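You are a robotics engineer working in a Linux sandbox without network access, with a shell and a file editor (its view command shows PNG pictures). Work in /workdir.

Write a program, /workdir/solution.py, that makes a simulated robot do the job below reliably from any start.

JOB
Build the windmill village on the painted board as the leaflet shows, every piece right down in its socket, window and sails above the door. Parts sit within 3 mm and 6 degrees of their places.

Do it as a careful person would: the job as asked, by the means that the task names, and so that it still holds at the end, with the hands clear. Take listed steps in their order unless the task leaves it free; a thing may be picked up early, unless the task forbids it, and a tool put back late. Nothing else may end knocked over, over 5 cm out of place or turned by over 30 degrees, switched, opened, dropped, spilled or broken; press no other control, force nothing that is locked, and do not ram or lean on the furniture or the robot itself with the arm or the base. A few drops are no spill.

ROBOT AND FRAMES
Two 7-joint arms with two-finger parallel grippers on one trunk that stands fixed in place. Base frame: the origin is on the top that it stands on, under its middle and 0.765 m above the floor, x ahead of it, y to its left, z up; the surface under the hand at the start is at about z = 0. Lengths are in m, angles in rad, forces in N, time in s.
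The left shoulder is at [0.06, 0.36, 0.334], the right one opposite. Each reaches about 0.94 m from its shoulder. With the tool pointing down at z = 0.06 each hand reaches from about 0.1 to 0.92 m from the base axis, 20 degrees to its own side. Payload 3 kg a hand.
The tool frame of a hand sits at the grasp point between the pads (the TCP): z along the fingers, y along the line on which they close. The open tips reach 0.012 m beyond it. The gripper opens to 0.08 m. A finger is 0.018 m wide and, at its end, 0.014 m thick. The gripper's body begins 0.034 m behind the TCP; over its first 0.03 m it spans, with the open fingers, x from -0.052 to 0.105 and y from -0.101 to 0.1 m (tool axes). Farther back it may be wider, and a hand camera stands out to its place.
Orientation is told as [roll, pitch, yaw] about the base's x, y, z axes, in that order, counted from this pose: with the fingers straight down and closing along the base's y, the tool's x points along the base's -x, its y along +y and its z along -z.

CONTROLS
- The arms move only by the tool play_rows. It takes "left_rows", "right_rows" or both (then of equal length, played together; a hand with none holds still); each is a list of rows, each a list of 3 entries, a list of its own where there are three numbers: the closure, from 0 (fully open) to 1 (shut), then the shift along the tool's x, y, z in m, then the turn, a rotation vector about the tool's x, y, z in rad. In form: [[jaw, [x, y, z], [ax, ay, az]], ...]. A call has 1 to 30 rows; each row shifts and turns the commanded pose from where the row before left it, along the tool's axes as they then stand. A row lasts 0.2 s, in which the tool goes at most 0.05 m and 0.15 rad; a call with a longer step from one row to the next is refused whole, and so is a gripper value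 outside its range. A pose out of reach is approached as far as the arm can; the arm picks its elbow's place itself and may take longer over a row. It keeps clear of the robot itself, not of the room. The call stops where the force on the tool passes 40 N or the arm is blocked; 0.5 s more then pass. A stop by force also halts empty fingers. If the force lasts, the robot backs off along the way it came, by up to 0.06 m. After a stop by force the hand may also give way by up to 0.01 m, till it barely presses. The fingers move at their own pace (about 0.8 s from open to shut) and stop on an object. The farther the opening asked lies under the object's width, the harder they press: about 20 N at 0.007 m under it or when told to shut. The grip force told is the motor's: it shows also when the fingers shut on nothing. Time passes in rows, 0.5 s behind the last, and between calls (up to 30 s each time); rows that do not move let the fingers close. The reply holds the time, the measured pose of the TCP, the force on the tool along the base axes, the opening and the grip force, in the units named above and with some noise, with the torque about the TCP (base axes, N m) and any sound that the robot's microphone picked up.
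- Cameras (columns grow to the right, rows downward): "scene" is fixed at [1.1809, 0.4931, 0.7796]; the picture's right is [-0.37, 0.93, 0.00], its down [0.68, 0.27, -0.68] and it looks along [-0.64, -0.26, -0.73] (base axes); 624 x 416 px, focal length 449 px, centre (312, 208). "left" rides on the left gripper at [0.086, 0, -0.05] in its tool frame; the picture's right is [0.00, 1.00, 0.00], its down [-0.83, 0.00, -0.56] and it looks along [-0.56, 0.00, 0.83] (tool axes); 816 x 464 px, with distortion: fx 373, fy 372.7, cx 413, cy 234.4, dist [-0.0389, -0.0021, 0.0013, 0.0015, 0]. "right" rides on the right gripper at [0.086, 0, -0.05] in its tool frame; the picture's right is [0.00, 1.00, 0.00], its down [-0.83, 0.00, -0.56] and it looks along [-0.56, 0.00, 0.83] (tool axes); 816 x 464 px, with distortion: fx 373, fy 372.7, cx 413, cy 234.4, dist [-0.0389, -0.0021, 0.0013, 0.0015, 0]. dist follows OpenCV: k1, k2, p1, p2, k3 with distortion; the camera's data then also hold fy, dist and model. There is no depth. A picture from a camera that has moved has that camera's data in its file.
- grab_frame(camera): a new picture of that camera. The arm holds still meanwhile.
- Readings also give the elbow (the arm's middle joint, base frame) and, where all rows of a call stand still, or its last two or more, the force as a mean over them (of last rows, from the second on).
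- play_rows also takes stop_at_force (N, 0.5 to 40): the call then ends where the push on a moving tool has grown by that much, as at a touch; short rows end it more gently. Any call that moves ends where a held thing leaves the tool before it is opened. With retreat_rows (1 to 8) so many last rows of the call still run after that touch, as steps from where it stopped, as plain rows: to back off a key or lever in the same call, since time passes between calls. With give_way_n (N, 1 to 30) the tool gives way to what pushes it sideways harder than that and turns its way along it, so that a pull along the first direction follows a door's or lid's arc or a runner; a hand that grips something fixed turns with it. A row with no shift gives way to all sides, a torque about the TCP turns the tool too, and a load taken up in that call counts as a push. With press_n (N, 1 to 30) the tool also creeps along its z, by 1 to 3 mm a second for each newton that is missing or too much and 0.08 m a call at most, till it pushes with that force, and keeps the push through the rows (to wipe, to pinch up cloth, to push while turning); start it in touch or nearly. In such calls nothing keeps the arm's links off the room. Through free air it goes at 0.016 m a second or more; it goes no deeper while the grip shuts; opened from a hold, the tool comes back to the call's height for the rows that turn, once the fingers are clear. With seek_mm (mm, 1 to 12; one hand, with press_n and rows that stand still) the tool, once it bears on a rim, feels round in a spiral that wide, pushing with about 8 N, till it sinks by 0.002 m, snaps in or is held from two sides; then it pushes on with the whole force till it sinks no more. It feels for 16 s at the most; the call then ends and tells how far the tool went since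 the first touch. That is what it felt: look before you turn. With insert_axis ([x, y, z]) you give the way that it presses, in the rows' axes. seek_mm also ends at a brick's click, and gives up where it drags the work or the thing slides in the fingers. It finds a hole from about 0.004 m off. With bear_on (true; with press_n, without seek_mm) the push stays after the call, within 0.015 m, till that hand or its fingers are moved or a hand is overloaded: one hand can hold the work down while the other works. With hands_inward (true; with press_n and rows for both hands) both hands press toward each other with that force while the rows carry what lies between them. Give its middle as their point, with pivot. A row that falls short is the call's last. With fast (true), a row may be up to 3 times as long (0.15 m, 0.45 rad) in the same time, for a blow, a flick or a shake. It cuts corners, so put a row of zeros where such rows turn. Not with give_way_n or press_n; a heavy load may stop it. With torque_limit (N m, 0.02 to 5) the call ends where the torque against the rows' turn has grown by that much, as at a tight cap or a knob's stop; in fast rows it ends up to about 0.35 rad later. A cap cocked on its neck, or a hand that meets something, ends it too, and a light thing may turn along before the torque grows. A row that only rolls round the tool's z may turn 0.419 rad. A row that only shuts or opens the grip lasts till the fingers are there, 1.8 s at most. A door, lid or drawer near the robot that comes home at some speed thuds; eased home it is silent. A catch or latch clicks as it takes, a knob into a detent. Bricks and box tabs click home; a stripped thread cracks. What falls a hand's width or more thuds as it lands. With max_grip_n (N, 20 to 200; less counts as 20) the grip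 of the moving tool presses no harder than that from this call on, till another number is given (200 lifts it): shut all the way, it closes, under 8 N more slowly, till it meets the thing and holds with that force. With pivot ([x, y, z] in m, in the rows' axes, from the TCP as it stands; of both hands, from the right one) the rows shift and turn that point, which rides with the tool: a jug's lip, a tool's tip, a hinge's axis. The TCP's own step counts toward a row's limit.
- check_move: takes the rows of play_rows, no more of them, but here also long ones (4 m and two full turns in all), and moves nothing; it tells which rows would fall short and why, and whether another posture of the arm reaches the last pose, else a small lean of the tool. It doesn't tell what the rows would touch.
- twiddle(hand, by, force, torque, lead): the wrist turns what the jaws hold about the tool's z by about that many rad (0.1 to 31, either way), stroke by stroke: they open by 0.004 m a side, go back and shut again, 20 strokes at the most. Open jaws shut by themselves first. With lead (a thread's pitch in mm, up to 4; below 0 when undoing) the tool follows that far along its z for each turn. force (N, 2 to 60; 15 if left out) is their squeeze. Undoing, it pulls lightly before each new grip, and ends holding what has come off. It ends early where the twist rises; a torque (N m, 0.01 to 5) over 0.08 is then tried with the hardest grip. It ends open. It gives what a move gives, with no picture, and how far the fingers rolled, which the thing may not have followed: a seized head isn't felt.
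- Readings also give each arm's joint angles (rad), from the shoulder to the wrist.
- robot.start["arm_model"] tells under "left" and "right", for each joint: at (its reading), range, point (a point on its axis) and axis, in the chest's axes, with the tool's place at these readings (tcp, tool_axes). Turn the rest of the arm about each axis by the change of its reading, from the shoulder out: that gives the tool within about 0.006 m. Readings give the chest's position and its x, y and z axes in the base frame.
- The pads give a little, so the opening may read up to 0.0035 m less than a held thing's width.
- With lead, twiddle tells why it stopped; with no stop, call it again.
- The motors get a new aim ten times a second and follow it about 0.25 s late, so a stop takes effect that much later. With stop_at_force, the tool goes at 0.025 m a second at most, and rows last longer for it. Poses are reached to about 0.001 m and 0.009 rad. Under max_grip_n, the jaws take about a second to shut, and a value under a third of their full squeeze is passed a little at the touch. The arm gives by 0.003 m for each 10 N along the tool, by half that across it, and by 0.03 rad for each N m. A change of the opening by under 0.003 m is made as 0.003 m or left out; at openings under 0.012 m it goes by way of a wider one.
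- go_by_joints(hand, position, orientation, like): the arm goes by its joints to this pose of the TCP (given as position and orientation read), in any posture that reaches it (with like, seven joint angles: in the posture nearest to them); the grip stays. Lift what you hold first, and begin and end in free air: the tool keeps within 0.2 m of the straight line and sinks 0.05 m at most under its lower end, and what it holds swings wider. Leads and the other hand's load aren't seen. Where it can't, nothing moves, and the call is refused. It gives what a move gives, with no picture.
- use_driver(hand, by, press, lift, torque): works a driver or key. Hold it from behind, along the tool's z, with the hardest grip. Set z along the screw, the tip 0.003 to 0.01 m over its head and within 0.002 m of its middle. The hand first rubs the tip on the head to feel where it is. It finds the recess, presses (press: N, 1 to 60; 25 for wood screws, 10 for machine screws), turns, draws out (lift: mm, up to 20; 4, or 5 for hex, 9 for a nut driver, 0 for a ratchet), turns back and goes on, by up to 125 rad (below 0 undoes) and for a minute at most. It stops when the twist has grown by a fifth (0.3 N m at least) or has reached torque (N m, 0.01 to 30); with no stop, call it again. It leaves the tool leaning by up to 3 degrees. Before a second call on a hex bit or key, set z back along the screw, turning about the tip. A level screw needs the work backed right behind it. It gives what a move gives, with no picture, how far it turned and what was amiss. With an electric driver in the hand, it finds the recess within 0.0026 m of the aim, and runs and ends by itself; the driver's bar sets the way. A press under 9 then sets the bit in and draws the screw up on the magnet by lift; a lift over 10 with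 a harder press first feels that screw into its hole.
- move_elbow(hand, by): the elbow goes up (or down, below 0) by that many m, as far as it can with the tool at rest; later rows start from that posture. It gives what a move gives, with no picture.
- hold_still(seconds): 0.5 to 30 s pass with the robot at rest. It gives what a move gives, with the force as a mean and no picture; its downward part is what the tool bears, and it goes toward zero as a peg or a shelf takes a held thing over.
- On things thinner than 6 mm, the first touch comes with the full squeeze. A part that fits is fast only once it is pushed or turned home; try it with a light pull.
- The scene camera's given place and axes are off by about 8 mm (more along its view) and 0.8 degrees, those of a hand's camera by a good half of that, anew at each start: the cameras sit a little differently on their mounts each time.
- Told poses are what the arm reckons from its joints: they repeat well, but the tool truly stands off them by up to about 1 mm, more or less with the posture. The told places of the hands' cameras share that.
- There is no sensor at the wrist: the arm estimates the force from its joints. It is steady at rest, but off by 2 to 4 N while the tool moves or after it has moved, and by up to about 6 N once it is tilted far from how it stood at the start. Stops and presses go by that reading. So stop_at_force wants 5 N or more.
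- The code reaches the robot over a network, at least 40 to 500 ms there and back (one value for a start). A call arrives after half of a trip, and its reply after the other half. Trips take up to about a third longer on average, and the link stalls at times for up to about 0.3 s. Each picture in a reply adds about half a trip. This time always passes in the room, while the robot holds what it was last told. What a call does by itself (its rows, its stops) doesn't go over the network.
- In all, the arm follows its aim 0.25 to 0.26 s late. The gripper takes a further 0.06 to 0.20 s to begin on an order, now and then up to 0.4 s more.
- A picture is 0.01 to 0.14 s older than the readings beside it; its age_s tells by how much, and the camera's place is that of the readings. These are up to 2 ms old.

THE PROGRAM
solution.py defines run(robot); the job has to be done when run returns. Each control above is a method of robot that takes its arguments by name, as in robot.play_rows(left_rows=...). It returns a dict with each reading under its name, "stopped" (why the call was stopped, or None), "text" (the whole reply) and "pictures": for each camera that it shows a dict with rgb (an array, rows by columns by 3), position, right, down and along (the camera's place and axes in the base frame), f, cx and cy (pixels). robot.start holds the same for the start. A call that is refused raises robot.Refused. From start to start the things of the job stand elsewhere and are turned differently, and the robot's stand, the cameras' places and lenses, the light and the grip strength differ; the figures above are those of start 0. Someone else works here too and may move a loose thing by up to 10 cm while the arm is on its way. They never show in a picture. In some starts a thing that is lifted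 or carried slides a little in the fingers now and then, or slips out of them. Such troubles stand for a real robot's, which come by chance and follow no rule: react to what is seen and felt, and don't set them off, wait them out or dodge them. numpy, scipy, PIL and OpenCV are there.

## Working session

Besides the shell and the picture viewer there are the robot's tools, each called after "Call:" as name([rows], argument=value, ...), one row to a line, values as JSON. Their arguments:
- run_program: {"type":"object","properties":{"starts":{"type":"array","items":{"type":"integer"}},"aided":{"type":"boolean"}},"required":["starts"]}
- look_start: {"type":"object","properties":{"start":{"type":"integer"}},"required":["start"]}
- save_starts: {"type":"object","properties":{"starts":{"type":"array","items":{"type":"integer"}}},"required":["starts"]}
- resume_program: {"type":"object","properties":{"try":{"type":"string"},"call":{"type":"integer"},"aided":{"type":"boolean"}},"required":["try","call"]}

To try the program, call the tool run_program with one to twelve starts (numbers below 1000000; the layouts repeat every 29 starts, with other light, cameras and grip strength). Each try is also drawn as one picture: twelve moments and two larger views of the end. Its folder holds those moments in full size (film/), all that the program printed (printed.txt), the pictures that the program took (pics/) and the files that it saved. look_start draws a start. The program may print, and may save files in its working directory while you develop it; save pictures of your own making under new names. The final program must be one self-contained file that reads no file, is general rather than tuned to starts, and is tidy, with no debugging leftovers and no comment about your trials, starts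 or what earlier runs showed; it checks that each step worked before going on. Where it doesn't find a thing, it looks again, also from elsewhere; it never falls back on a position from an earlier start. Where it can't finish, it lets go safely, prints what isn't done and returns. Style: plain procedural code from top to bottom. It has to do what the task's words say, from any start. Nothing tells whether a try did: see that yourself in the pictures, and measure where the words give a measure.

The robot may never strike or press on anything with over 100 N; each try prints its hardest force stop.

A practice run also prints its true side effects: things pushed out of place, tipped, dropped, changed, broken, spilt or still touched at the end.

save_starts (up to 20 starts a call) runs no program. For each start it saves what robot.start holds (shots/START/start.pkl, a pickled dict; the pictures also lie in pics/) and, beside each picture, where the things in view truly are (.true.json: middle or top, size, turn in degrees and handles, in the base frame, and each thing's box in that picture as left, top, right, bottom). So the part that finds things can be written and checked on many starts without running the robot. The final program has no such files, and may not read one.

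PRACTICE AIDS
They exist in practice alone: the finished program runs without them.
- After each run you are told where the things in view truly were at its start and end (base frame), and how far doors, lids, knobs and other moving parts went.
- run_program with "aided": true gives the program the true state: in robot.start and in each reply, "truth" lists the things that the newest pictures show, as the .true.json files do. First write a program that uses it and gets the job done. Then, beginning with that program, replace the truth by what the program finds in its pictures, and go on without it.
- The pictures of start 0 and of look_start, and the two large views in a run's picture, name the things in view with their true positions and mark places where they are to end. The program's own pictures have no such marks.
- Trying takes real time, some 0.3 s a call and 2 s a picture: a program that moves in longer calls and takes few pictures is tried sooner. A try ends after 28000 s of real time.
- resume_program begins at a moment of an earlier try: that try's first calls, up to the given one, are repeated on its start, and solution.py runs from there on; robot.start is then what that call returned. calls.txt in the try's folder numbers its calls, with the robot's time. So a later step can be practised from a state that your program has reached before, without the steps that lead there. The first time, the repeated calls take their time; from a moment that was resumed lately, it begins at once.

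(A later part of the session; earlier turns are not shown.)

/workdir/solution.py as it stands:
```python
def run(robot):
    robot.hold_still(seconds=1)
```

```bash
cd /workdir && cat build.sh && ls src dev && wc -l src/*.py
```

```text
#!/bin/bash
# ./build.sh            -> final;   ./build.sh "dict(until='x',job='path',limit=900)" -> with dev hooks
cd /workdir; cat src/*.py > solution.py
if [ -n "$1" ]; then echo "_OPT=$1" >> solution.py; cat dev/hooks.py >> solution.py; fi
python3 -c "import solution" && rm -rf __pycache__
dev:
L
cal1.py
cn.py
crop.py
dbg.py
e1.py
e2.py
e3.py
e4.py
ed.py
ex.py
ex2.py
ex3.py
ex4.py
ex5.py
explib.py
f1.py
final_v1.py
final_v2.py
gap.py
gs.py
hooks.py
lg.py
m1.py
m2.py
m3.py
m5.py
m6.py
m7.py
o1.txt
o2.txt
off.py
ov.py
p1.py
p17.pkl
pics.py
s1.py
seen.py
src043
src045
src046
src051
st1.py
t1.py
t10.py
t11.py
t12.py
t13.py
t14.py
t15.py
t16.py
t17.py
t18.py
t19.py
t2.py
t20.py
t21.py
t22.py
t23.py
t24.py
t3.py
t30.py
t31.py
t32.py
t33.py
t34.py
t35.py
t36.py
t37.py
t38.py
t4.py
t5.py
t50.py
t51.py
t52.py
t53.py
t54.py
t55.py
t56.py
t57.py
t58.py
t59.py
t6.py
t61.py
t62.py
t7.py
t8.py
t9.py
tidy.py
tr.py
wr.py
x1.py
x2.py
x3.py
x6.npy

src:
a_geom.py
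b_kin.py
c_models.py
c_pieces.py
d_fit.py
e_room.py
f_move.py
g_board.py
h_stereo.py
i_find.py
j_plan.py
k_work.py
    86 src/a_geom.py
    83 src/b_kin.py
   180 src/c_models.py
   120 src/c_pieces.py
   236 src/d_fit.py
   221 src/e_room.py
   187 src/f_move.py
   176 src/g_board.py
   139 src/h_stereo.py
   256 src/i_find.py
   317 src/j_plan.py
   509 src/k_work.py
  2510 total
```

```bash
cd /workdir && ./build.sh && wc -l solution.py && diff dev/final_v2.py solution.py
```

```text
2510 solution.py
368d367
< LEAN_COSTS = np.resize((0.1, 0, 0.1, 0.4, 1), len(LEANS))
373c372
<     stack, extras = np.vstack([inv(turned_up(side * across)) @ LEANS for side in (1, -1)]), np.tile(LEAN_COSTS, 2)
---
>     stack = np.vstack([inv(turned_up(side * across)) @ LEANS for side in (1, -1)])
376,378c375,378
<     on_pads = (carry(inv(at @ stack), nips)[..., 2] < 10.3 * MM).all(1)
<     stack = stack[on_pads]
<     return at @ turn(twist) @ stack, at @ stack, np.full(len(stack), width * MM), cost + extras[on_pads]
---
>     from_tips = 12 - carry(inv(at @ stack), nips)[..., 2].max(1) / MM
>     extras = np.interp(from_tips, (1.7, 3.5, 6, 9, 12, 16), (1.8, 1, 0.4, 0.1, 0, 0.1))
>     stack, extras = stack[from_tips > 1.7], extras[from_tips > 1.7]
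>     return at @ turn(twist) @ stack, at @ stack, np.full(len(stack), width * MM), cost + extras
728a729
> COMPASS = lathe([(1, 0)], 24)
760,761c761,764
<     """Height maps of all that is on the table, but for one piece. Where no scan has reached, the tallest may stand."""
<     points = [job["clutter"], job["tall"], job["unseen"] + 0.135 * Z, carry(job["board"], BOARD_POINTS)]
---
>     """The table's extent, and height maps of all that is on it but for one piece.
> 
>     Where no scan has reached, the tallest piece may stand."""
>     seen = np.vstack([job["clutter"], carry(job["board"], BOARD_POINTS)])
763,765c766,769
<     points += [carry(T, job["kit"][name]["points"]) for name, T in pieces.items() if name != without]
<     points = np.vstack(points)
<     return {"fine": relief(points, 2 * MM, (0, 1, 3, 6), hanging=job["hanging"]),
---
>     points = np.vstack([seen, job["tall"], job["unseen"] + 0.135 * Z]
>                        + [carry(T, job["kit"][name]["points"]) for name, T in pieces.items() if name != without])
>     return {"extent": np.percentile(at_most(seen, 8000) @ COMPASS.T, 98.5, axis=0),
>             "fine": relief(points, 2 * MM, (0, 1, 3, 6), hanging=job["hanging"]),
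768a773,777
> def within_table(room, points):
>     """How far points lie inside the outline of what has been seen of the table."""
>     return (room["extent"] - points @ COMPASS.T).min(-1)
> 
> 
852,857c861,870
< def route(job, hand, goal, room, detour):
<     """Postures that lead to the goal through free air, each in a straight line of joints from the last."""
<     start, carried = joints_of(job, hand), carried_points(job, hand)
<     if not detour and leg_is_clear(job, hand, start, goal, room, carried):
<         return [goal]
<     stops = []
---
> def fall_costs(job, hand, room, start, ends):
>     """For legs from one posture to others, a cost for how high and how near the table's edge they carry a piece."""
>     tracks = tool_at(hand, np.linspace(start, ends, 9))[..., :3, 3]
>     risks = 0.1 * tracks[..., 2] + np.maximum(0, 0.06 + 0.7 * tracks[..., 2] - within_table(room, tracks))
>     return 150 * bool(job["held"]) * (norm(np.diff(tracks, axis=0), axis=2) * (risks[1:] + risks[:-1])).sum(0)
> 
> 
> def likely_stops(job, hand, start, goal, room, carried):
>     """Postures over both ends of a way and, with a piece in the hand, along it toward the table's middle."""
>     found = []
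862,864c875,912
<         found = best_posture(job, hand, raised, (0, 0.2, 0.2), room, joints, carried)
<         if found:
<             stops.append(found[1])
---
>         found.append(best_posture(job, hand, raised, (0, 0.2, 0.2), room, joints, carried))
>     places = np.linspace(*tool_at(hand, (start, goal))[:, :3, 3], 4, endpoint=False)
>     between = zip(places, np.linspace(start, goal, 4, endpoint=False)) if job["held"] else ()
>     for (place, joints), ring in itertools.product(between, ((0.02, 0.03), (0.07, 0.03), (0.1, 0.08))):
>         spots = place + lathe([ring], 12)
>         tools = np.array([pose(tool_at(hand, joints)[:3, :3], spot) for spot in spots])
>         found.append(best_posture(job, hand, tools, -40 * within_table(room, spots), room, joints, carried))
>     return [stop[1] for stop in found if stop]
> 
> 
> def cheapest_route(job, hand, nodes, room, carried, detour):
>     """The clear way from the first of these postures to the second, by way of any others; or None."""
>     to_goal = norm(nodes - nodes[1], axis=1)
>     queue, reached = [(to_goal[0], [0])], set()
>     while queue:
>         queue.sort(reverse=True)
>         estimate, path = queue.pop()
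>         last = path[-1]
>         if last in reached or (detour and path == [0, 1]):
>             continue
>         if last and not leg_is_clear(job, hand, nodes[path[-2]], nodes[last], room, carried):
>             continue
>         if last == 1:
>             return list(nodes[path[1:]])
>         reached.add(last)
>         legs = 0.2 + norm(nodes - nodes[last], axis=1) + fall_costs(job, hand, room, nodes[last], nodes)
>         queue += [(estimate - to_goal[last] + legs[k] + to_goal[k], path + [k])
>                   for k in range(len(nodes)) if k not in reached]
>     return None
> 
> 
> def route(job, hand, goal, room, detour):
>     """Postures that lead to the goal through free air, each in a straight line of joints from the last."""
>     start, carried = joints_of(job, hand), carried_points(job, hand)
>     safe = not detour and fall_costs(job, hand, room, start, goal[None])[0] < 2
>     if safe and leg_is_clear(job, hand, start, goal, room, carried):
>         return [goal]
>     stops = likely_stops(job, hand, start, goal, room, carried)
873,887c921,923
<         nodes = np.array([start, goal] + stops)
<         lengths = norm(nodes[:, None] - nodes, axis=2) + 0.2
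<         queue = [(lengths[0, k] + lengths[k, 1], [0, k]) for k in range(2, len(nodes))]
<         reached = {0}
<         while queue:
<             queue.sort(reverse=True)
<             estimate, path = queue.pop()
<             last = path[-1]
<             if last in reached or not leg_is_clear(job, hand, nodes[path[-2]], nodes[last], room, carried):
<                 continue
<             if last == 1:
<                 return list(nodes[path[1:]])
<             reached.add(last)
<             queue += [(estimate - lengths[last, 1] + lengths[last, k] + lengths[k, 1], path + [k])
<                       for k in range(len(nodes)) if k not in reached]
---
>         way = cheapest_route(job, hand, np.array([start, goal] + stops), room, carried, detour)
>         if way:
>             return way
965c1001
<     """Moves by the joints; in parts, where the tool would stray from a straight line or the robot finds no way.
---
>     """Moves by the joints; in parts where the robot would find no way, or leave this one to keep a held piece level.
969c1005,1006
<     track = tool_at(hand, np.linspace(start, goal, 15))[:, :3, 3]
---
>     tools = tool_at(hand, np.linspace(start, goal, 15))
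>     track, ups = tools[:, :3, 3], tools[:, 2, :3]
972c1009,1010
<     if not splits or (bulge < 0.1 and sag < 0.02 and abs(goal - start).max() < 2.2):
---
>     sway = norm(ups - unit(np.linspace(ups[0], ups[-1], 15)), axis=1).max() if job["held"] else 0
>     if not splits or (bulge < 0.1 and sag < 0.02 and sway < 2 * DEG and abs(goal - start).max() < 2.2):
1864,1866c1902
<     seen = np.vstack([job["clutter"], carry(job["board"], BOARD_POINTS)])[:, :2]
<     ways = lathe([(1, 0)], 24)[:, :2]
<     inside = (np.percentile(seen @ ways.T, 99.5, axis=0) - spots[:, :2] @ ways.T).min(1)
---
>     inside = within_table(room, spots)
```

```bash
cd /workdir && cat src/f_move.py
```

```text
# ---------------------------------------------------------------- moving the arms and taking pictures

def tool_pose(job, hand):
    axes = Rotation.from_euler("xyz", job["reading"][hand + "_orientation"]).as_matrix() @ FINGERS_DOWN
    return pose(axes, job["reading"][hand + "_position"])


def rows_between(start, end, opening, step):
    """Rows that lead from one pose straight to another."""
    twist, way = turn_of(inv(start) @ end), end[:3, 3] - start[:3, 3]
    count = max(1, int(np.ceil(max(norm(way) / step, norm(twist) / 0.1))))
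    return [[float(1 - opening / OPEN), ((start @ turn(twist * k / count))[:3, :3].T @ way / count).tolist(),
             (twist / count).tolist()] for k in range(count)]


def glide(job, hand, target, step=0.02, **options):
    """Moves the tool in a straight line; False if it was stopped or fell short."""
    rows = rows_between(job["aim"][hand], target, job["opening"][hand], step)
    for first in range(0, len(rows), 30):
        job["reading"] = job["robot"].play_rows(**{hand + "_rows": rows[first:first + 30]}, **options)
        if job["reading"]["stopped"]:
            break
    got = tool_pose(job, hand)
    arrived = not job["reading"]["stopped"] and norm(got[:3, 3] - target[:3, 3]) < 5 * MM
    way = unit(target[:3, 3] - job["aim"][hand][:3, 3])
    on_line = shift(way * (way @ (got[:3, 3] - target[:3, 3]))) @ target
    astray = norm(on_line[:3, 3] - got[:3, 3]) > 3 * MM or norm(turn_of(inv(got) @ target)) > 0.03
    job["aim"][hand] = target if arrived else got if astray else on_line
    return arrived


def verdict_on(job, hand, target):
    """What the robot says of a straight move to a pose, without making it."""
    change = inv(job["aim"][hand]) @ target
    row = [1 - job["opening"][hand] / OPEN, change[:3, 3].tolist(), turn_of(change).tolist()]
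    return job["robot"].check_move(**{hand + "_rows": [row]})["text"]


def settle(job, hand, target):
    """Brings the tool to a pose, then takes out most of what the joints' friction has left of the way."""
    arrived = glide(job, hand, target, 0.01)
    for _ in range(3):
        miss = target[:3, 3] - tool_pose(job, hand)[:3, 3]
        beyond = shift(0.6 * miss) @ job["aim"][hand]
        if not arrived or norm(miss) < 0.45 * MM or norm((beyond - tool_pose(job, hand))[:3, 3]) > 3.5 * MM:
            break
        arrived = glide(job, hand, beyond)
    return arrived


def set_jaws(job, hand, opening):
    """Drives the jaws to an opening and gives the width at which they stop."""
    job["opening"][hand] = float(np.clip(opening, 0, OPEN))
    rows = rows_between(np.eye(4), np.eye(4), job["opening"][hand], 1) * 2
    job["reading"] = job["robot"].play_rows(**{hand + "_rows": rows})
    return job["reading"][hand + "_width"]


def holding(job):
    held = job["held"]
    return job["reading"][held["hand"] + "_width"] > max(1.5 * MM, held["width"] - 12 * MM)


def go_to(job, hand, joints):
    """One move by the joints; False if it was stopped."""
    T = tool_at(hand, joints)
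    angles = Rotation.from_matrix(T[:3, :3] @ FINGERS_DOWN).as_euler("xyz")
    job["reading"] = job["robot"].go_by_joints(hand=hand, position=T[:3, 3].tolist(), orientation=angles.tolist(),
                                               like=joints.tolist())
    job["aim"][hand] = tool_pose(job, hand) if job["reading"]["stopped"] else T
    return not job["reading"]["stopped"]


def swing(job, hand, goal, splits=3):
    """Moves by the joints; in parts where the robot would find no way, or leave this one to keep a held piece level.

    An arm that meets something goes back, and keeps away from that posture from then on."""
    start = joints_of(job, hand)
    tools = tool_at(hand, np.linspace(start, goal, 15))
    track, ups = tools[:, :3, 3], tools[:, 2, :3]
    bulge = norm(track - np.linspace(track[0], track[-1], 15), axis=1).max()
    sag = min(track[0, 2], track[-1, 2]) - track[:, 2].min()
    sway = norm(ups - unit(np.linspace(ups[0], ups[-1], 15)), axis=1).max() if job["held"] else 0
    if not splits or (bulge < 0.1 and sag < 0.02 and sway < 2 * DEG and abs(goal - start).max() < 2.2):
        with suppress(job["robot"].Refused):
            if go_to(job, hand, goal):
                return True
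            if not job["held"] or holding(job):
                job["bumps"].append(arm_balls(hand, link_frames(hand, joints_of(job, hand))))
                with suppress(job["robot"].Refused):
                    go_to(job, hand, start)
            return False
    return splits > 0 and swing(job, hand, (start + goal) / 2, splits - 1) and swing(job, hand, goal, splits - 1)


def rise_clear(job, hand, room):
    """Lifts the tool straight up until it and its load are in free air."""
    rises = np.arange(0, 0.3, 0.01)
    tools = np.array([shift(rise * Z) @ job["aim"][hand] for rise in rises])
    first = in_free_air(tools, room, carried_points(job, hand)).argmax()
    if first:
        glide(job, hand, shift(0.01 * Z) @ tools[first])


def travel(job, hand, goal, room):
    """Takes the arm through free air to a posture; False if it finds no way or loses what it holds."""
    rise_clear(job, hand, room)
    for attempt in range(3):
        stops = route(job, hand, goal, room, attempt > 0)
        if stops is None:
            return False
        if all(swing(job, hand, joints) for joints in stops):
            return True
        if job["held"] and not holding(job):
            break
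    return False


def park(job, hand):
    """Folds an arm up over its pedestal, turned away from the work where there is room."""
    room = surroundings(job)
    for away in (1.0, 0.6, 0.3, 0.0, -0.4, -0.7, -1.0):
        joints = np.r_[-away, FOLDED[1:]]
        clear = arm_gap(job, hand, joints[None], room, HAND_COARSE)[0] > 0.015
        roomy = above(room["coarse"], 2, carry(tool_at(hand, joints), HAND_COARSE)).min() > 0.08
        if clear and roomy and travel(job, hand, joints, room):
            return


def take_turn(job, hand):
    """Lets this hand work, with the other one out of its way."""
    if job["working"] != hand:
        job["working"] = hand
        park(job, HANDS[hand == "left"])


def view_of(picture, mount=np.eye(4)):
    lens = np.array([[picture["f"], 0, picture["cx"]], [0, picture.get("fy", picture["f"]), picture["cy"]], Z])
    axes = Rotation.from_matrix(np.array([picture["right"], picture["down"], picture["along"]]).T).as_matrix()
    image = cv2.undistort(np.asarray(picture["rgb"], np.uint8), lens, np.array(picture.get("dist", np.zeros(5)), float))
    return {"image": image, "lens": lens, "pose": pose(axes, picture["position"]) @ mount,
            "gain": np.ones(3, np.float32), "fingers": []}


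def snap(job, hand):
    """A picture from a hand's camera, taken with the arm at rest."""
    job["reading"] = job["robot"].hold_still(seconds=0.5)
    view = view_of(job["robot"].grab_frame(camera=hand)["pictures"][hand], job["mount"].get(hand, np.eye(4)))
    view["tool"] = tool_pose(job, hand)
    view["gain"] = job["gain"].get(hand, view["gain"])
    half = shift(Y * (job["reading"][hand + "_width"] / 2 - 0.5 * MM))
    view["fingers"] = [(FINGER, view["tool"] @ turn(Z * a) @ half) for a in (0, np.pi)]
    return view


def bearing(azimuth, elevation):
    """The way that a camera looks, for a compass angle and an angle below the horizon (degrees)."""
    return turns(2, azimuth * DEG) @ turns(1, elevation * DEG) @ X


def bearings(elevations, every=45):
    return [bearing(a, e) for e in elevations for a in range(0, 360 if e < 90 else 1, every)]


def camera_poses(target, ways, distances, rolls=range(0, 360, 30)):
    poses = []
    for way, distance, roll in itertools.product(ways, distances, rolls):
        right = unit(np.cross(Z, way + 1e-6 * X))
        poses.append(pose(np.c_[right, np.cross(way, right), way], target - distance * way) @ turn(Z * roll * DEG))
    return np.array(poses)


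def bring_camera(job, hand, cameras, costs, room):
    """Takes the hand's camera to the cheapest of these poses that the arm can get to."""
    tools = cameras @ inv(job["camera"][hand] @ job["mount"].get(hand, np.eye(4)))
    points = carry(tools, carried_points(job, hand))
    usable = (above(room["coarse"], 0, points).min(1) > 0.025) & (norm(tools[:, :3, 3] - SHOULDER[hand], axis=1) < 0.93)
    for _ in range(3):
        found = best_posture(job, hand, tools[usable], np.asarray(costs)[usable], room, gap=0.035)
        if found is None:
            return False
        if travel(job, hand, found[1], room):
            return True
        usable[np.flatnonzero(usable)[found[0]]] = False
    return False
```

```bash
cd /workdir && ./build.sh "dict(limit=1500,quiet=2,total=4800,hard=2)"; df -h /workdir | tail -1; free -m
```

```text
/dev/vda        252G   22G   60G  27% /
               total        used        free      shared  buff/cache   available
Mem:            3984         432        2880          13         937        3552
Swap:              0           0           0
```

Call:
run_program(starts=[8717,8707,8720,8722,8728,8705,8712,8703])

```text
start 8717: the program ran to its end; ended at 2309 s after 1553 calls; force stops 0; side effects: none; picture: runs/060_start8717/film.png
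truly, at the start (base frame, m): painted village board middle [0.554, 0.181, 0.01], turned -180.0 degrees; mill tower foot middle [0.752, 0.396, 0.038], turned 153.0 degrees; mill tower top middle [0.854, 0.43, 0.033], turned 158.0 degrees; well roof middle [0.656, 0.405, 0.036], turned 91.0 degrees; mill roof middle [0.755, 0.269, 0.034], turned -120.0 degrees; sail cross middle [0.35, 0.332, 0.03], turned -178.0 degrees; tall cypress middle [0.366, 0.213, 0.07], turned -175.0 degrees; stone well middle [0.841, 0.324, 0.024], turned 137.0 degrees; stone bridge middle [0.219, 0.346, 0.023], turned -164.0 degrees; little olive tree middle [0.245, 0.208, 0.041], turned 106.0 degrees; clay donkey middle [0.418, 0.403, 0.019], turned 46.0 degrees; short cypress middle [0.844, 0.264, 0.02], turned 40.0 degrees; windmill leaflet middle [0.515, -0.065, 0.133], turned 177.0 degrees; village piece tray middle [0.314, 0.328, 0.014], turned 174.0 degrees; flower bunch middle [0.926, -0.019, 0.254], turned 90.0 degrees
truly, at the end (base frame, m): painted village board middle [0.554, 0.181, 0.01], turned -180.0 degrees; mill tower foot middle [0.599, 0.145, 0.04], turned -179.0 degrees; mill tower top middle [0.599, 0.14, 0.087], turned -179.0 degrees; well roof middle [0.636, 0.229, 0.046], turned -180.0 degrees; mill roof middle [0.599, 0.142, 0.13], turned -178.0 degrees; sail cross middle [0.598, 0.173, 0.133], turned 83.0 degrees; tall cypress middle [0.532, 0.113, 0.073], turned 44.0 degrees; stone well middle [0.636, 0.229, 0.026], turned 93.0 degrees; stone bridge middle [0.495, 0.225, 0.026], turned -180.0 degrees; little olive tree middle [0.459, 0.13, 0.044], turned -42.0 degrees; clay donkey middle [0.561, 0.231, 0.039], turned -180.0 degrees; short cypress middle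 [0.658, 0.115, 0.053], turned -36.0 degrees
The village is built.

start 8707: the program ran to its end; ended at 1924 s after 1303 calls; force stops 0; side effects: none; picture: runs/060_start8707/film.png
truly, at the start (base frame, m): painted village board middle [0.592, -0.151, 0.01], turned 92.0 degrees; mill tower foot middle [0.706, -0.347, 0.038], turned 2.0 degrees; mill tower top middle [0.811, -0.417, 0.033], turned 106.0 degrees; well roof middle [0.668, -0.416, 0.039], turned 90.0 degrees; mill roof middle [0.862, -0.218, 0.026], turned -156.0 degrees; sail cross middle [0.718, 0.257, 0.022], turned 90.0 degrees; tall cypress middle [0.61, 0.05, 0.071], turned 90.0 degrees; stone well middle [0.707, -0.431, 0.024], turned -137.0 degrees; stone bridge middle [0.866, 0.166, 0.02], turned 151.0 degrees; little olive tree middle [0.533, 0.118, 0.034], turned 52.0 degrees; clay donkey middle [0.657, 0.143, 0.037], turned 140.0 degrees; short cypress middle [0.773, -0.265, 0.012], turned 67.0 degrees; flower bunch middle [0.381, -0.526, 0.254], turned 0.0 degrees; strawberry tartlet middle [0.435, -0.86, 0.035], turned 0.0 degrees; teapot middle [0.221, -0.84, 0.074], turned -4.0 degrees; raspberry tartlet middle [0.394, -0.895, 0.029], turned 0.0 degrees
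truly, at the end (base frame, m): painted village board middle [0.592, -0.151, 0.01], turned 92.0 degrees; mill tower foot middle [0.558, -0.197, 0.04], turned 92.0 degrees; mill tower top middle [0.554, -0.197, 0.087], turned 92.0 degrees; well roof middle [0.643, -0.232, 0.046], turned 92.0 degrees; mill roof middle [0.557, -0.197, 0.13], turned 92.0 degrees; sail cross middle [0.588, -0.196, 0.133], turned 91.0 degrees; tall cypress middle [0.524, -0.13, 0.073], turned 107.0 degrees; stone well middle [0.642, -0.232, 0.026], turned -131.0 degrees; stone bridge middle [0.635, -0.091, 0.026], turned 91.0 degrees; little olive tree middle [0.539, -0.057, 0.044], turned -30.0 degrees; clay donkey middle [0.642, -0.156, 0.039], turned 91.0 degrees; short cypress middle [0.529, -0.256, 0.053], turned -115.0 degrees; flower bunch middle [0.381, -0.526, 0.254], turned 0.0 degrees; windmill leaflet middle [0.351, -0.137, 0.133], turned 87.0 degrees
The village is built.

start 8720: the program ran to its end; ended at 1678 s after 1334 calls; force stops 0; side effects: none; picture: runs/060_start8720/film.png
truly, at the start (base frame, m): painted village board middle [0.583, -0.149, 0.01], turned 90.0 degrees; mill tower foot middle [0.813, -0.46, 0.038], turned 127.0 degrees; mill tower top middle [0.819, -0.23, 0.025], turned -60.0 degrees; well roof middle [0.625, -0.379, 0.046], turned 90.0 degrees; mill roof middle [0.712, -0.37, 0.034], turned 150.0 degrees; sail cross middle [0.69, 0.167, 0.03], turned -96.0 degrees; tall cypress middle [0.608, 0.05, 0.071], turned 89.0 degrees; stone well middle [0.715, -0.473, 0.024], turned 90.0 degrees; stone bridge middle [0.83, 0.161, 0.024], turned 104.0 degrees; little olive tree middle [0.527, 0.097, 0.034], turned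 109.0 degrees; clay donkey middle [0.796, 0.053, 0.037], turned 173.0 degrees; short cypress middle [0.661, -0.446, 0.02], turned -167.0 degrees; flower bunch middle [0.381, -0.526, 0.254], turned 0.0 degrees; village piece tray middle [0.719, 0.118, 0.014], turned 89.0 degrees; windmill leaflet middle [0.338, -0.142, 0.133], turned 84.0 degrees; flower jug middle [0.399, -0.546, 0.101], turned -50.0 degrees
truly, at the end (base frame, m): painted village board middle [0.583, -0.149, 0.01], turned 90.0 degrees; mill tower foot middle [0.548, -0.194, 0.04], turned 91.0 degrees; mill tower top middle [0.543, -0.195, 0.087], turned 90.0 degrees; well roof middle [0.631, -0.233, 0.046], turned 90.0 degrees; mill roof middle [0.546, -0.195, 0.13], turned 90.0 degrees; sail cross middle [0.577, -0.195, 0.133], turned 90.0 degrees; tall cypress middle [0.515, -0.127, 0.073], turned 90.0 degrees; stone well middle [0.63, -0.232, 0.026], turned -130.0 degrees; stone bridge middle [0.628, -0.091, 0.026], turned -90.0 degrees; little olive tree middle [0.533, -0.054, 0.044], turned 71.0 degrees; clay donkey middle [0.633, -0.157, 0.039], turned 90.0 degrees; short cypress middle [0.518, -0.252, 0.053], turned -119.0 degrees; flower bunch middle [0.381, -0.526, 0.254], turned 0.0 degrees; windmill leaflet middle [0.338, -0.142, 0.133], turned 84.0 degrees
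The village is built.

start 8722: the program ran to its end; ended at 1812 s after 1164 calls; force stops 0; side effects: none; picture: runs/060_start8722/film.png
truly, at the start (base frame, m): painted village board middle [0.549, 0.183, 0.01], turned -180.0 degrees; mill tower foot middle [0.634, 0.37, 0.03], turned -85.0 degrees; mill tower top middle [0.769, 0.31, 0.033], turned 124.0 degrees; well roof middle [0.789, 0.427, 0.021], turned 156.0 degrees; mill roof middle [0.519, 0.414, 0.026], turned -108.0 degrees; sail cross middle [0.28, 0.42, 0.03], turned -28.0 degrees; tall cypress middle [0.35, 0.208, 0.071], turned 179.0 degrees; stone well middle [0.859, 0.274, 0.024], turned 168.0 degrees; stone bridge middle [0.177, 0.3, 0.02], turned -180.0 degrees; little olive tree middle [0.276, 0.15, 0.034], turned 149.0 degrees; clay donkey middle [0.168, 0.415, 0.021], turned -85.0 degrees; short cypress middle [0.831, 0.367, 0.02], turned 88.0 degrees; windmill leaflet middle [0.526, -0.039, 0.133], turned 177.0 degrees; flower bunch middle [0.926, -0.019, 0.254], turned 90.0 degrees; village piece tray middle [0.282, 0.319, 0.014], turned 179.0 degrees
truly, at the end (base frame, m): painted village board middle [0.549, 0.183, 0.01], turned -180.0 degrees; mill tower foot middle [0.594, 0.148, 0.04], turned 180.0 degrees; mill tower top middle [0.595, 0.143, 0.087], turned 180.0 degrees; well roof middle [0.632, 0.232, 0.046], turned 0.0 degrees; mill roof middle [0.595, 0.146, 0.13], turned -178.0 degrees; sail cross middle [0.594, 0.177, 0.133], turned 180.0 degrees; tall cypress middle [0.527, 0.115, 0.073], turned 57.0 degrees; stone well middle [0.631, 0.231, 0.026], turned 99.0 degrees; stone bridge middle [0.519, 0.393, 0.016], turned -180.0 degrees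; little olive tree middle [0.454, 0.133, 0.044], turned 149.0 degrees; clay donkey middle [0.556, 0.233, 0.039], turned -179.0 degrees; short cypress middle [0.652, 0.118, 0.053], turned -40.0 degrees
GAVE UP stone bridge
The village is built.

start 8728: the program ran to its end; ended at 1725 s after 1298 calls; force stops 0; side effects: none; picture: runs/060_start8728/film.png
truly, at the start (base frame, m): painted village board middle [0.549, 0.183, 0.01], turned 180.0 degrees; mill tower foot middle [0.615, 0.407, 0.03], turned -6.0 degrees; mill tower top middle [0.86, 0.415, 0.033], turned 130.0 degrees; well roof middle [0.773, 0.406, 0.023], turned 173.0 degrees; mill roof middle [0.738, 0.3, 0.034], turned -173.0 degrees; sail cross middle [0.317, 0.326, 0.03], turned 179.0 degrees; tall cypress middle [0.35, 0.208, 0.071], turned 179.0 degrees; stone well middle [0.844, 0.32, 0.024], turned -150.0 degrees; stone bridge middle [0.204, 0.281, 0.024], turned 25.0 degrees; little olive tree middle [0.209, 0.196, 0.042], turned -31.0 degrees; clay donkey middle [0.34, 0.437, 0.037], turned 164.0 degrees; short cypress middle [0.812, 0.215, 0.02], turned 139.0 degrees; windmill leaflet middle [0.525, -0.057, 0.133], turned 176.0 degrees; village piece tray middle [0.282, 0.319, 0.014], turned 179.0 degrees; flower bunch middle [0.926, -0.019, 0.254], turned 90.0 degrees; flower jug middle [0.946, -0.001, 0.101], turned 40.0 degrees
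truly, at the end (base frame, m): painted village board middle [0.549, 0.183, 0.01], turned -180.0 degrees; mill tower foot middle [0.595, 0.148, 0.04], turned -180.0 degrees; mill tower top middle [0.595, 0.142, 0.087], turned 179.0 degrees; well roof middle [0.632, 0.23, 0.046], turned 0.0 degrees; mill roof middle [0.595, 0.145, 0.13], turned 180.0 degrees; sail cross middle [0.596, 0.176, 0.133], turned 117.0 degrees; tall cypress middle [0.527, 0.115, 0.073], turned 68.0 degrees; stone well middle [0.633, 0.231, 0.026], turned 147.0 degrees; stone bridge middle [0.491, 0.228, 0.026], turned -180.0 degrees; little olive tree middle [0.454, 0.133, 0.044], turned -116.0 degrees; clay donkey middle [0.556, 0.233, 0.039], turned 180.0 degrees; short cypress middle [0.652, 0.117, 0.053], turned 13.0 degrees
The village is built.

start 8705: the program ran to its end; ended at 1973 s after 1384 calls; force stops 0; side effects: none; picture: runs/060_start8705/film.png
truly, at the start (base frame, m): painted village board middle [0.549, 0.183, 0.01], turned 180.0 degrees; mill tower foot middle [0.756, 0.404, 0.038], turned -146.0 degrees; mill tower top middle [0.874, 0.43, 0.033], turned -137.0 degrees; well roof middle [0.641, 0.359, 0.036], turned -112.0 degrees; mill roof middle [0.732, 0.276, 0.034], turned 157.0 degrees; sail cross middle [0.317, 0.326, 0.03], turned 179.0 degrees; tall cypress middle [0.35, 0.208, 0.071], turned 179.0 degrees; stone well middle [0.839, 0.298, 0.024], turned 84.0 degrees; stone bridge middle [0.154, 0.431, 0.02], turned 172.0 degrees; little olive tree middle [0.281, 0.164, 0.034], turned -54.0 degrees; clay donkey middle [0.214, 0.311, 0.037], turned -80.0 degrees; short cypress middle [0.838, 0.186, 0.02], turned 41.0 degrees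; windmill leaflet middle [0.549, -0.063, 0.133], turned -176.0 degrees; village piece tray middle [0.282, 0.319, 0.014], turned 179.0 degrees; flower bunch middle [0.926, -0.019, 0.254], turned 90.0 degrees
truly, at the end (base frame, m): painted village board middle [0.549, 0.183, 0.01], turned 180.0 degrees; mill tower foot middle [0.594, 0.148, 0.04], turned -180.0 degrees; mill tower top middle [0.595, 0.142, 0.087], turned 180.0 degrees; well roof middle [0.632, 0.232, 0.046], turned 0.0 degrees; mill roof middle [0.595, 0.146, 0.13], turned 179.0 degrees; sail cross middle [0.595, 0.177, 0.133], turned 95.0 degrees; tall cypress middle [0.527, 0.115, 0.073], turned 95.0 degrees; stone well middle [0.632, 0.232, 0.026], turned 45.0 degrees; stone bridge middle [0.491, 0.228, 0.026], turned 0.0 degrees; little olive tree middle [0.454, 0.133, 0.044], turned -59.0 degrees; clay donkey middle [0.556, 0.233, 0.039], turned -179.0 degrees; short cypress middle [0.652, 0.117, 0.053], turned -99.0 degrees
The village is built.

start 8712: the program ran to its end; ended at 1377 s after 1008 calls; force stops 0; side effects: none; picture: runs/060_start8712/film.png
truly, at the start (base frame, m): painted village board middle [0.55, 0.2, 0.01], turned -177.0 degrees; mill tower foot middle [0.801, 0.434, 0.038], turned 72.0 degrees; mill tower top middle [0.638, 0.423, 0.025], turned 99.0 degrees; well roof middle [0.85, 0.285, 0.023], turned -128.0 degrees; mill roof middle [0.767, 0.319, 0.034], turned -123.0 degrees; sail cross middle [0.317, 0.326, 0.03], turned 179.0 degrees; tall cypress middle [0.35, 0.208, 0.071], turned 179.0 degrees; stone well middle [0.871, 0.358, 0.024], turned 14.0 degrees; stone bridge middle [0.143, 0.457, 0.016], turned 103.0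 degrees; little olive tree middle [0.361, 0.134, 0.034], turned -16.0 degrees; clay donkey middle [0.353, 0.419, 0.037], turned 1.0 degrees; short cypress middle [0.872, 0.214, 0.051], turned 82.0 degrees; windmill leaflet middle [0.519, -0.061, 0.133], turned -178.0 degrees; village piece tray middle [0.282, 0.319, 0.014], turned 179.0 degrees; flower bunch middle [0.926, -0.019, 0.254], turned 90.0 degrees
truly, at the end (base frame, m): painted village board middle [0.55, 0.2, 0.01], turned -177.0 degrees; mill tower foot middle [0.597, 0.166, 0.04], turned -177.0 degrees; mill tower top middle [0.598, 0.161, 0.087], turned -177.0 degrees; well roof middle [0.631, 0.252, 0.046], turned 2.0 degrees; mill roof middle [0.598, 0.164, 0.13], turned -177.0 degrees; sail cross middle [0.596, 0.195, 0.133], turned 104.0 degrees; tall cypress middle [0.531, 0.131, 0.073], turned 69.0 degrees; stone well middle [0.631, 0.251, 0.026], turned -114.0 degrees; stone bridge middle [0.491, 0.242, 0.026], turned -178.0 degrees; little olive tree middle [0.458, 0.145, 0.044], turned -27.0 degrees; clay donkey middle [0.555, 0.25, 0.039], turned -178.0 degrees; short cypress middle [0.656, 0.138, 0.053], turned -83.0 degrees
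The village is built.

start 8703: the program ran to its end; ended at 1737 s after 1292 calls; force stops 0; side effects: none; picture: runs/060_start8703/film.png
truly, at the start (base frame, m): painted village board middle [0.549, 0.183, 0.01], turned 180.0 degrees; mill tower foot middle [0.631, 0.403, 0.03], turned -59.0 degrees; mill tower top middle [0.875, 0.41, 0.033], turned 126.0 degrees; well roof middle [0.879, 0.269, 0.039], turned -69.0 degrees; mill roof middle [0.772, 0.375, 0.034], turned -145.0 degrees; sail cross middle [0.317, 0.326, 0.03], turned 179.0 degrees; tall cypress middle [0.35, 0.208, 0.071], turned 179.0 degrees; stone well middle [0.749, 0.298, 0.024], turned 56.0 degrees; stone bridge middle [0.213, 0.363, 0.024], turned 101.0 degrees; little olive tree middle [0.22, 0.127, 0.034], turned -176.0 degrees; clay donkey middle [0.34, 0.437, 0.037], turned 164.0 degrees; short cypress middle [0.811, 0.294, 0.02], turned -43.0 degrees; windmill leaflet middle [0.553, -0.073, 0.133], turned -180.0 degrees; flower bunch middle [0.926, -0.019, 0.254], turned 90.0 degrees; village piece tray middle [0.282, 0.319, 0.014], turned 179.0 degrees; flower jug middle [0.946, -0.001, 0.101], turned 40.0 degrees
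truly, at the end (base frame, m): painted village board middle [0.549, 0.183, 0.01], turned -180.0 degrees; mill tower foot middle [0.594, 0.148, 0.04], turned 180.0 degrees; mill tower top middle [0.595, 0.143, 0.087], turned -180.0 degrees; well roof middle [0.632, 0.23, 0.046], turned 0.0 degrees; mill roof middle [0.595, 0.146, 0.13], turned -180.0 degrees; sail cross middle [0.595, 0.178, 0.133], turned 92.0 degrees; tall cypress middle [0.527, 0.115, 0.073], turned 25.0 degrees; stone well middle [0.632, 0.231, 0.026], turned 75.0 degrees; stone bridge middle [0.491, 0.228, 0.026], turned 0.0 degrees; little olive tree middle [0.454, 0.133, 0.044], turned 108.0 degrees; clay donkey middle [0.556, 0.233, 0.039], turned 180.0 degrees; short cypress middle [0.652, 0.117, 0.053], turned -56.0 degrees
The village is built.
```

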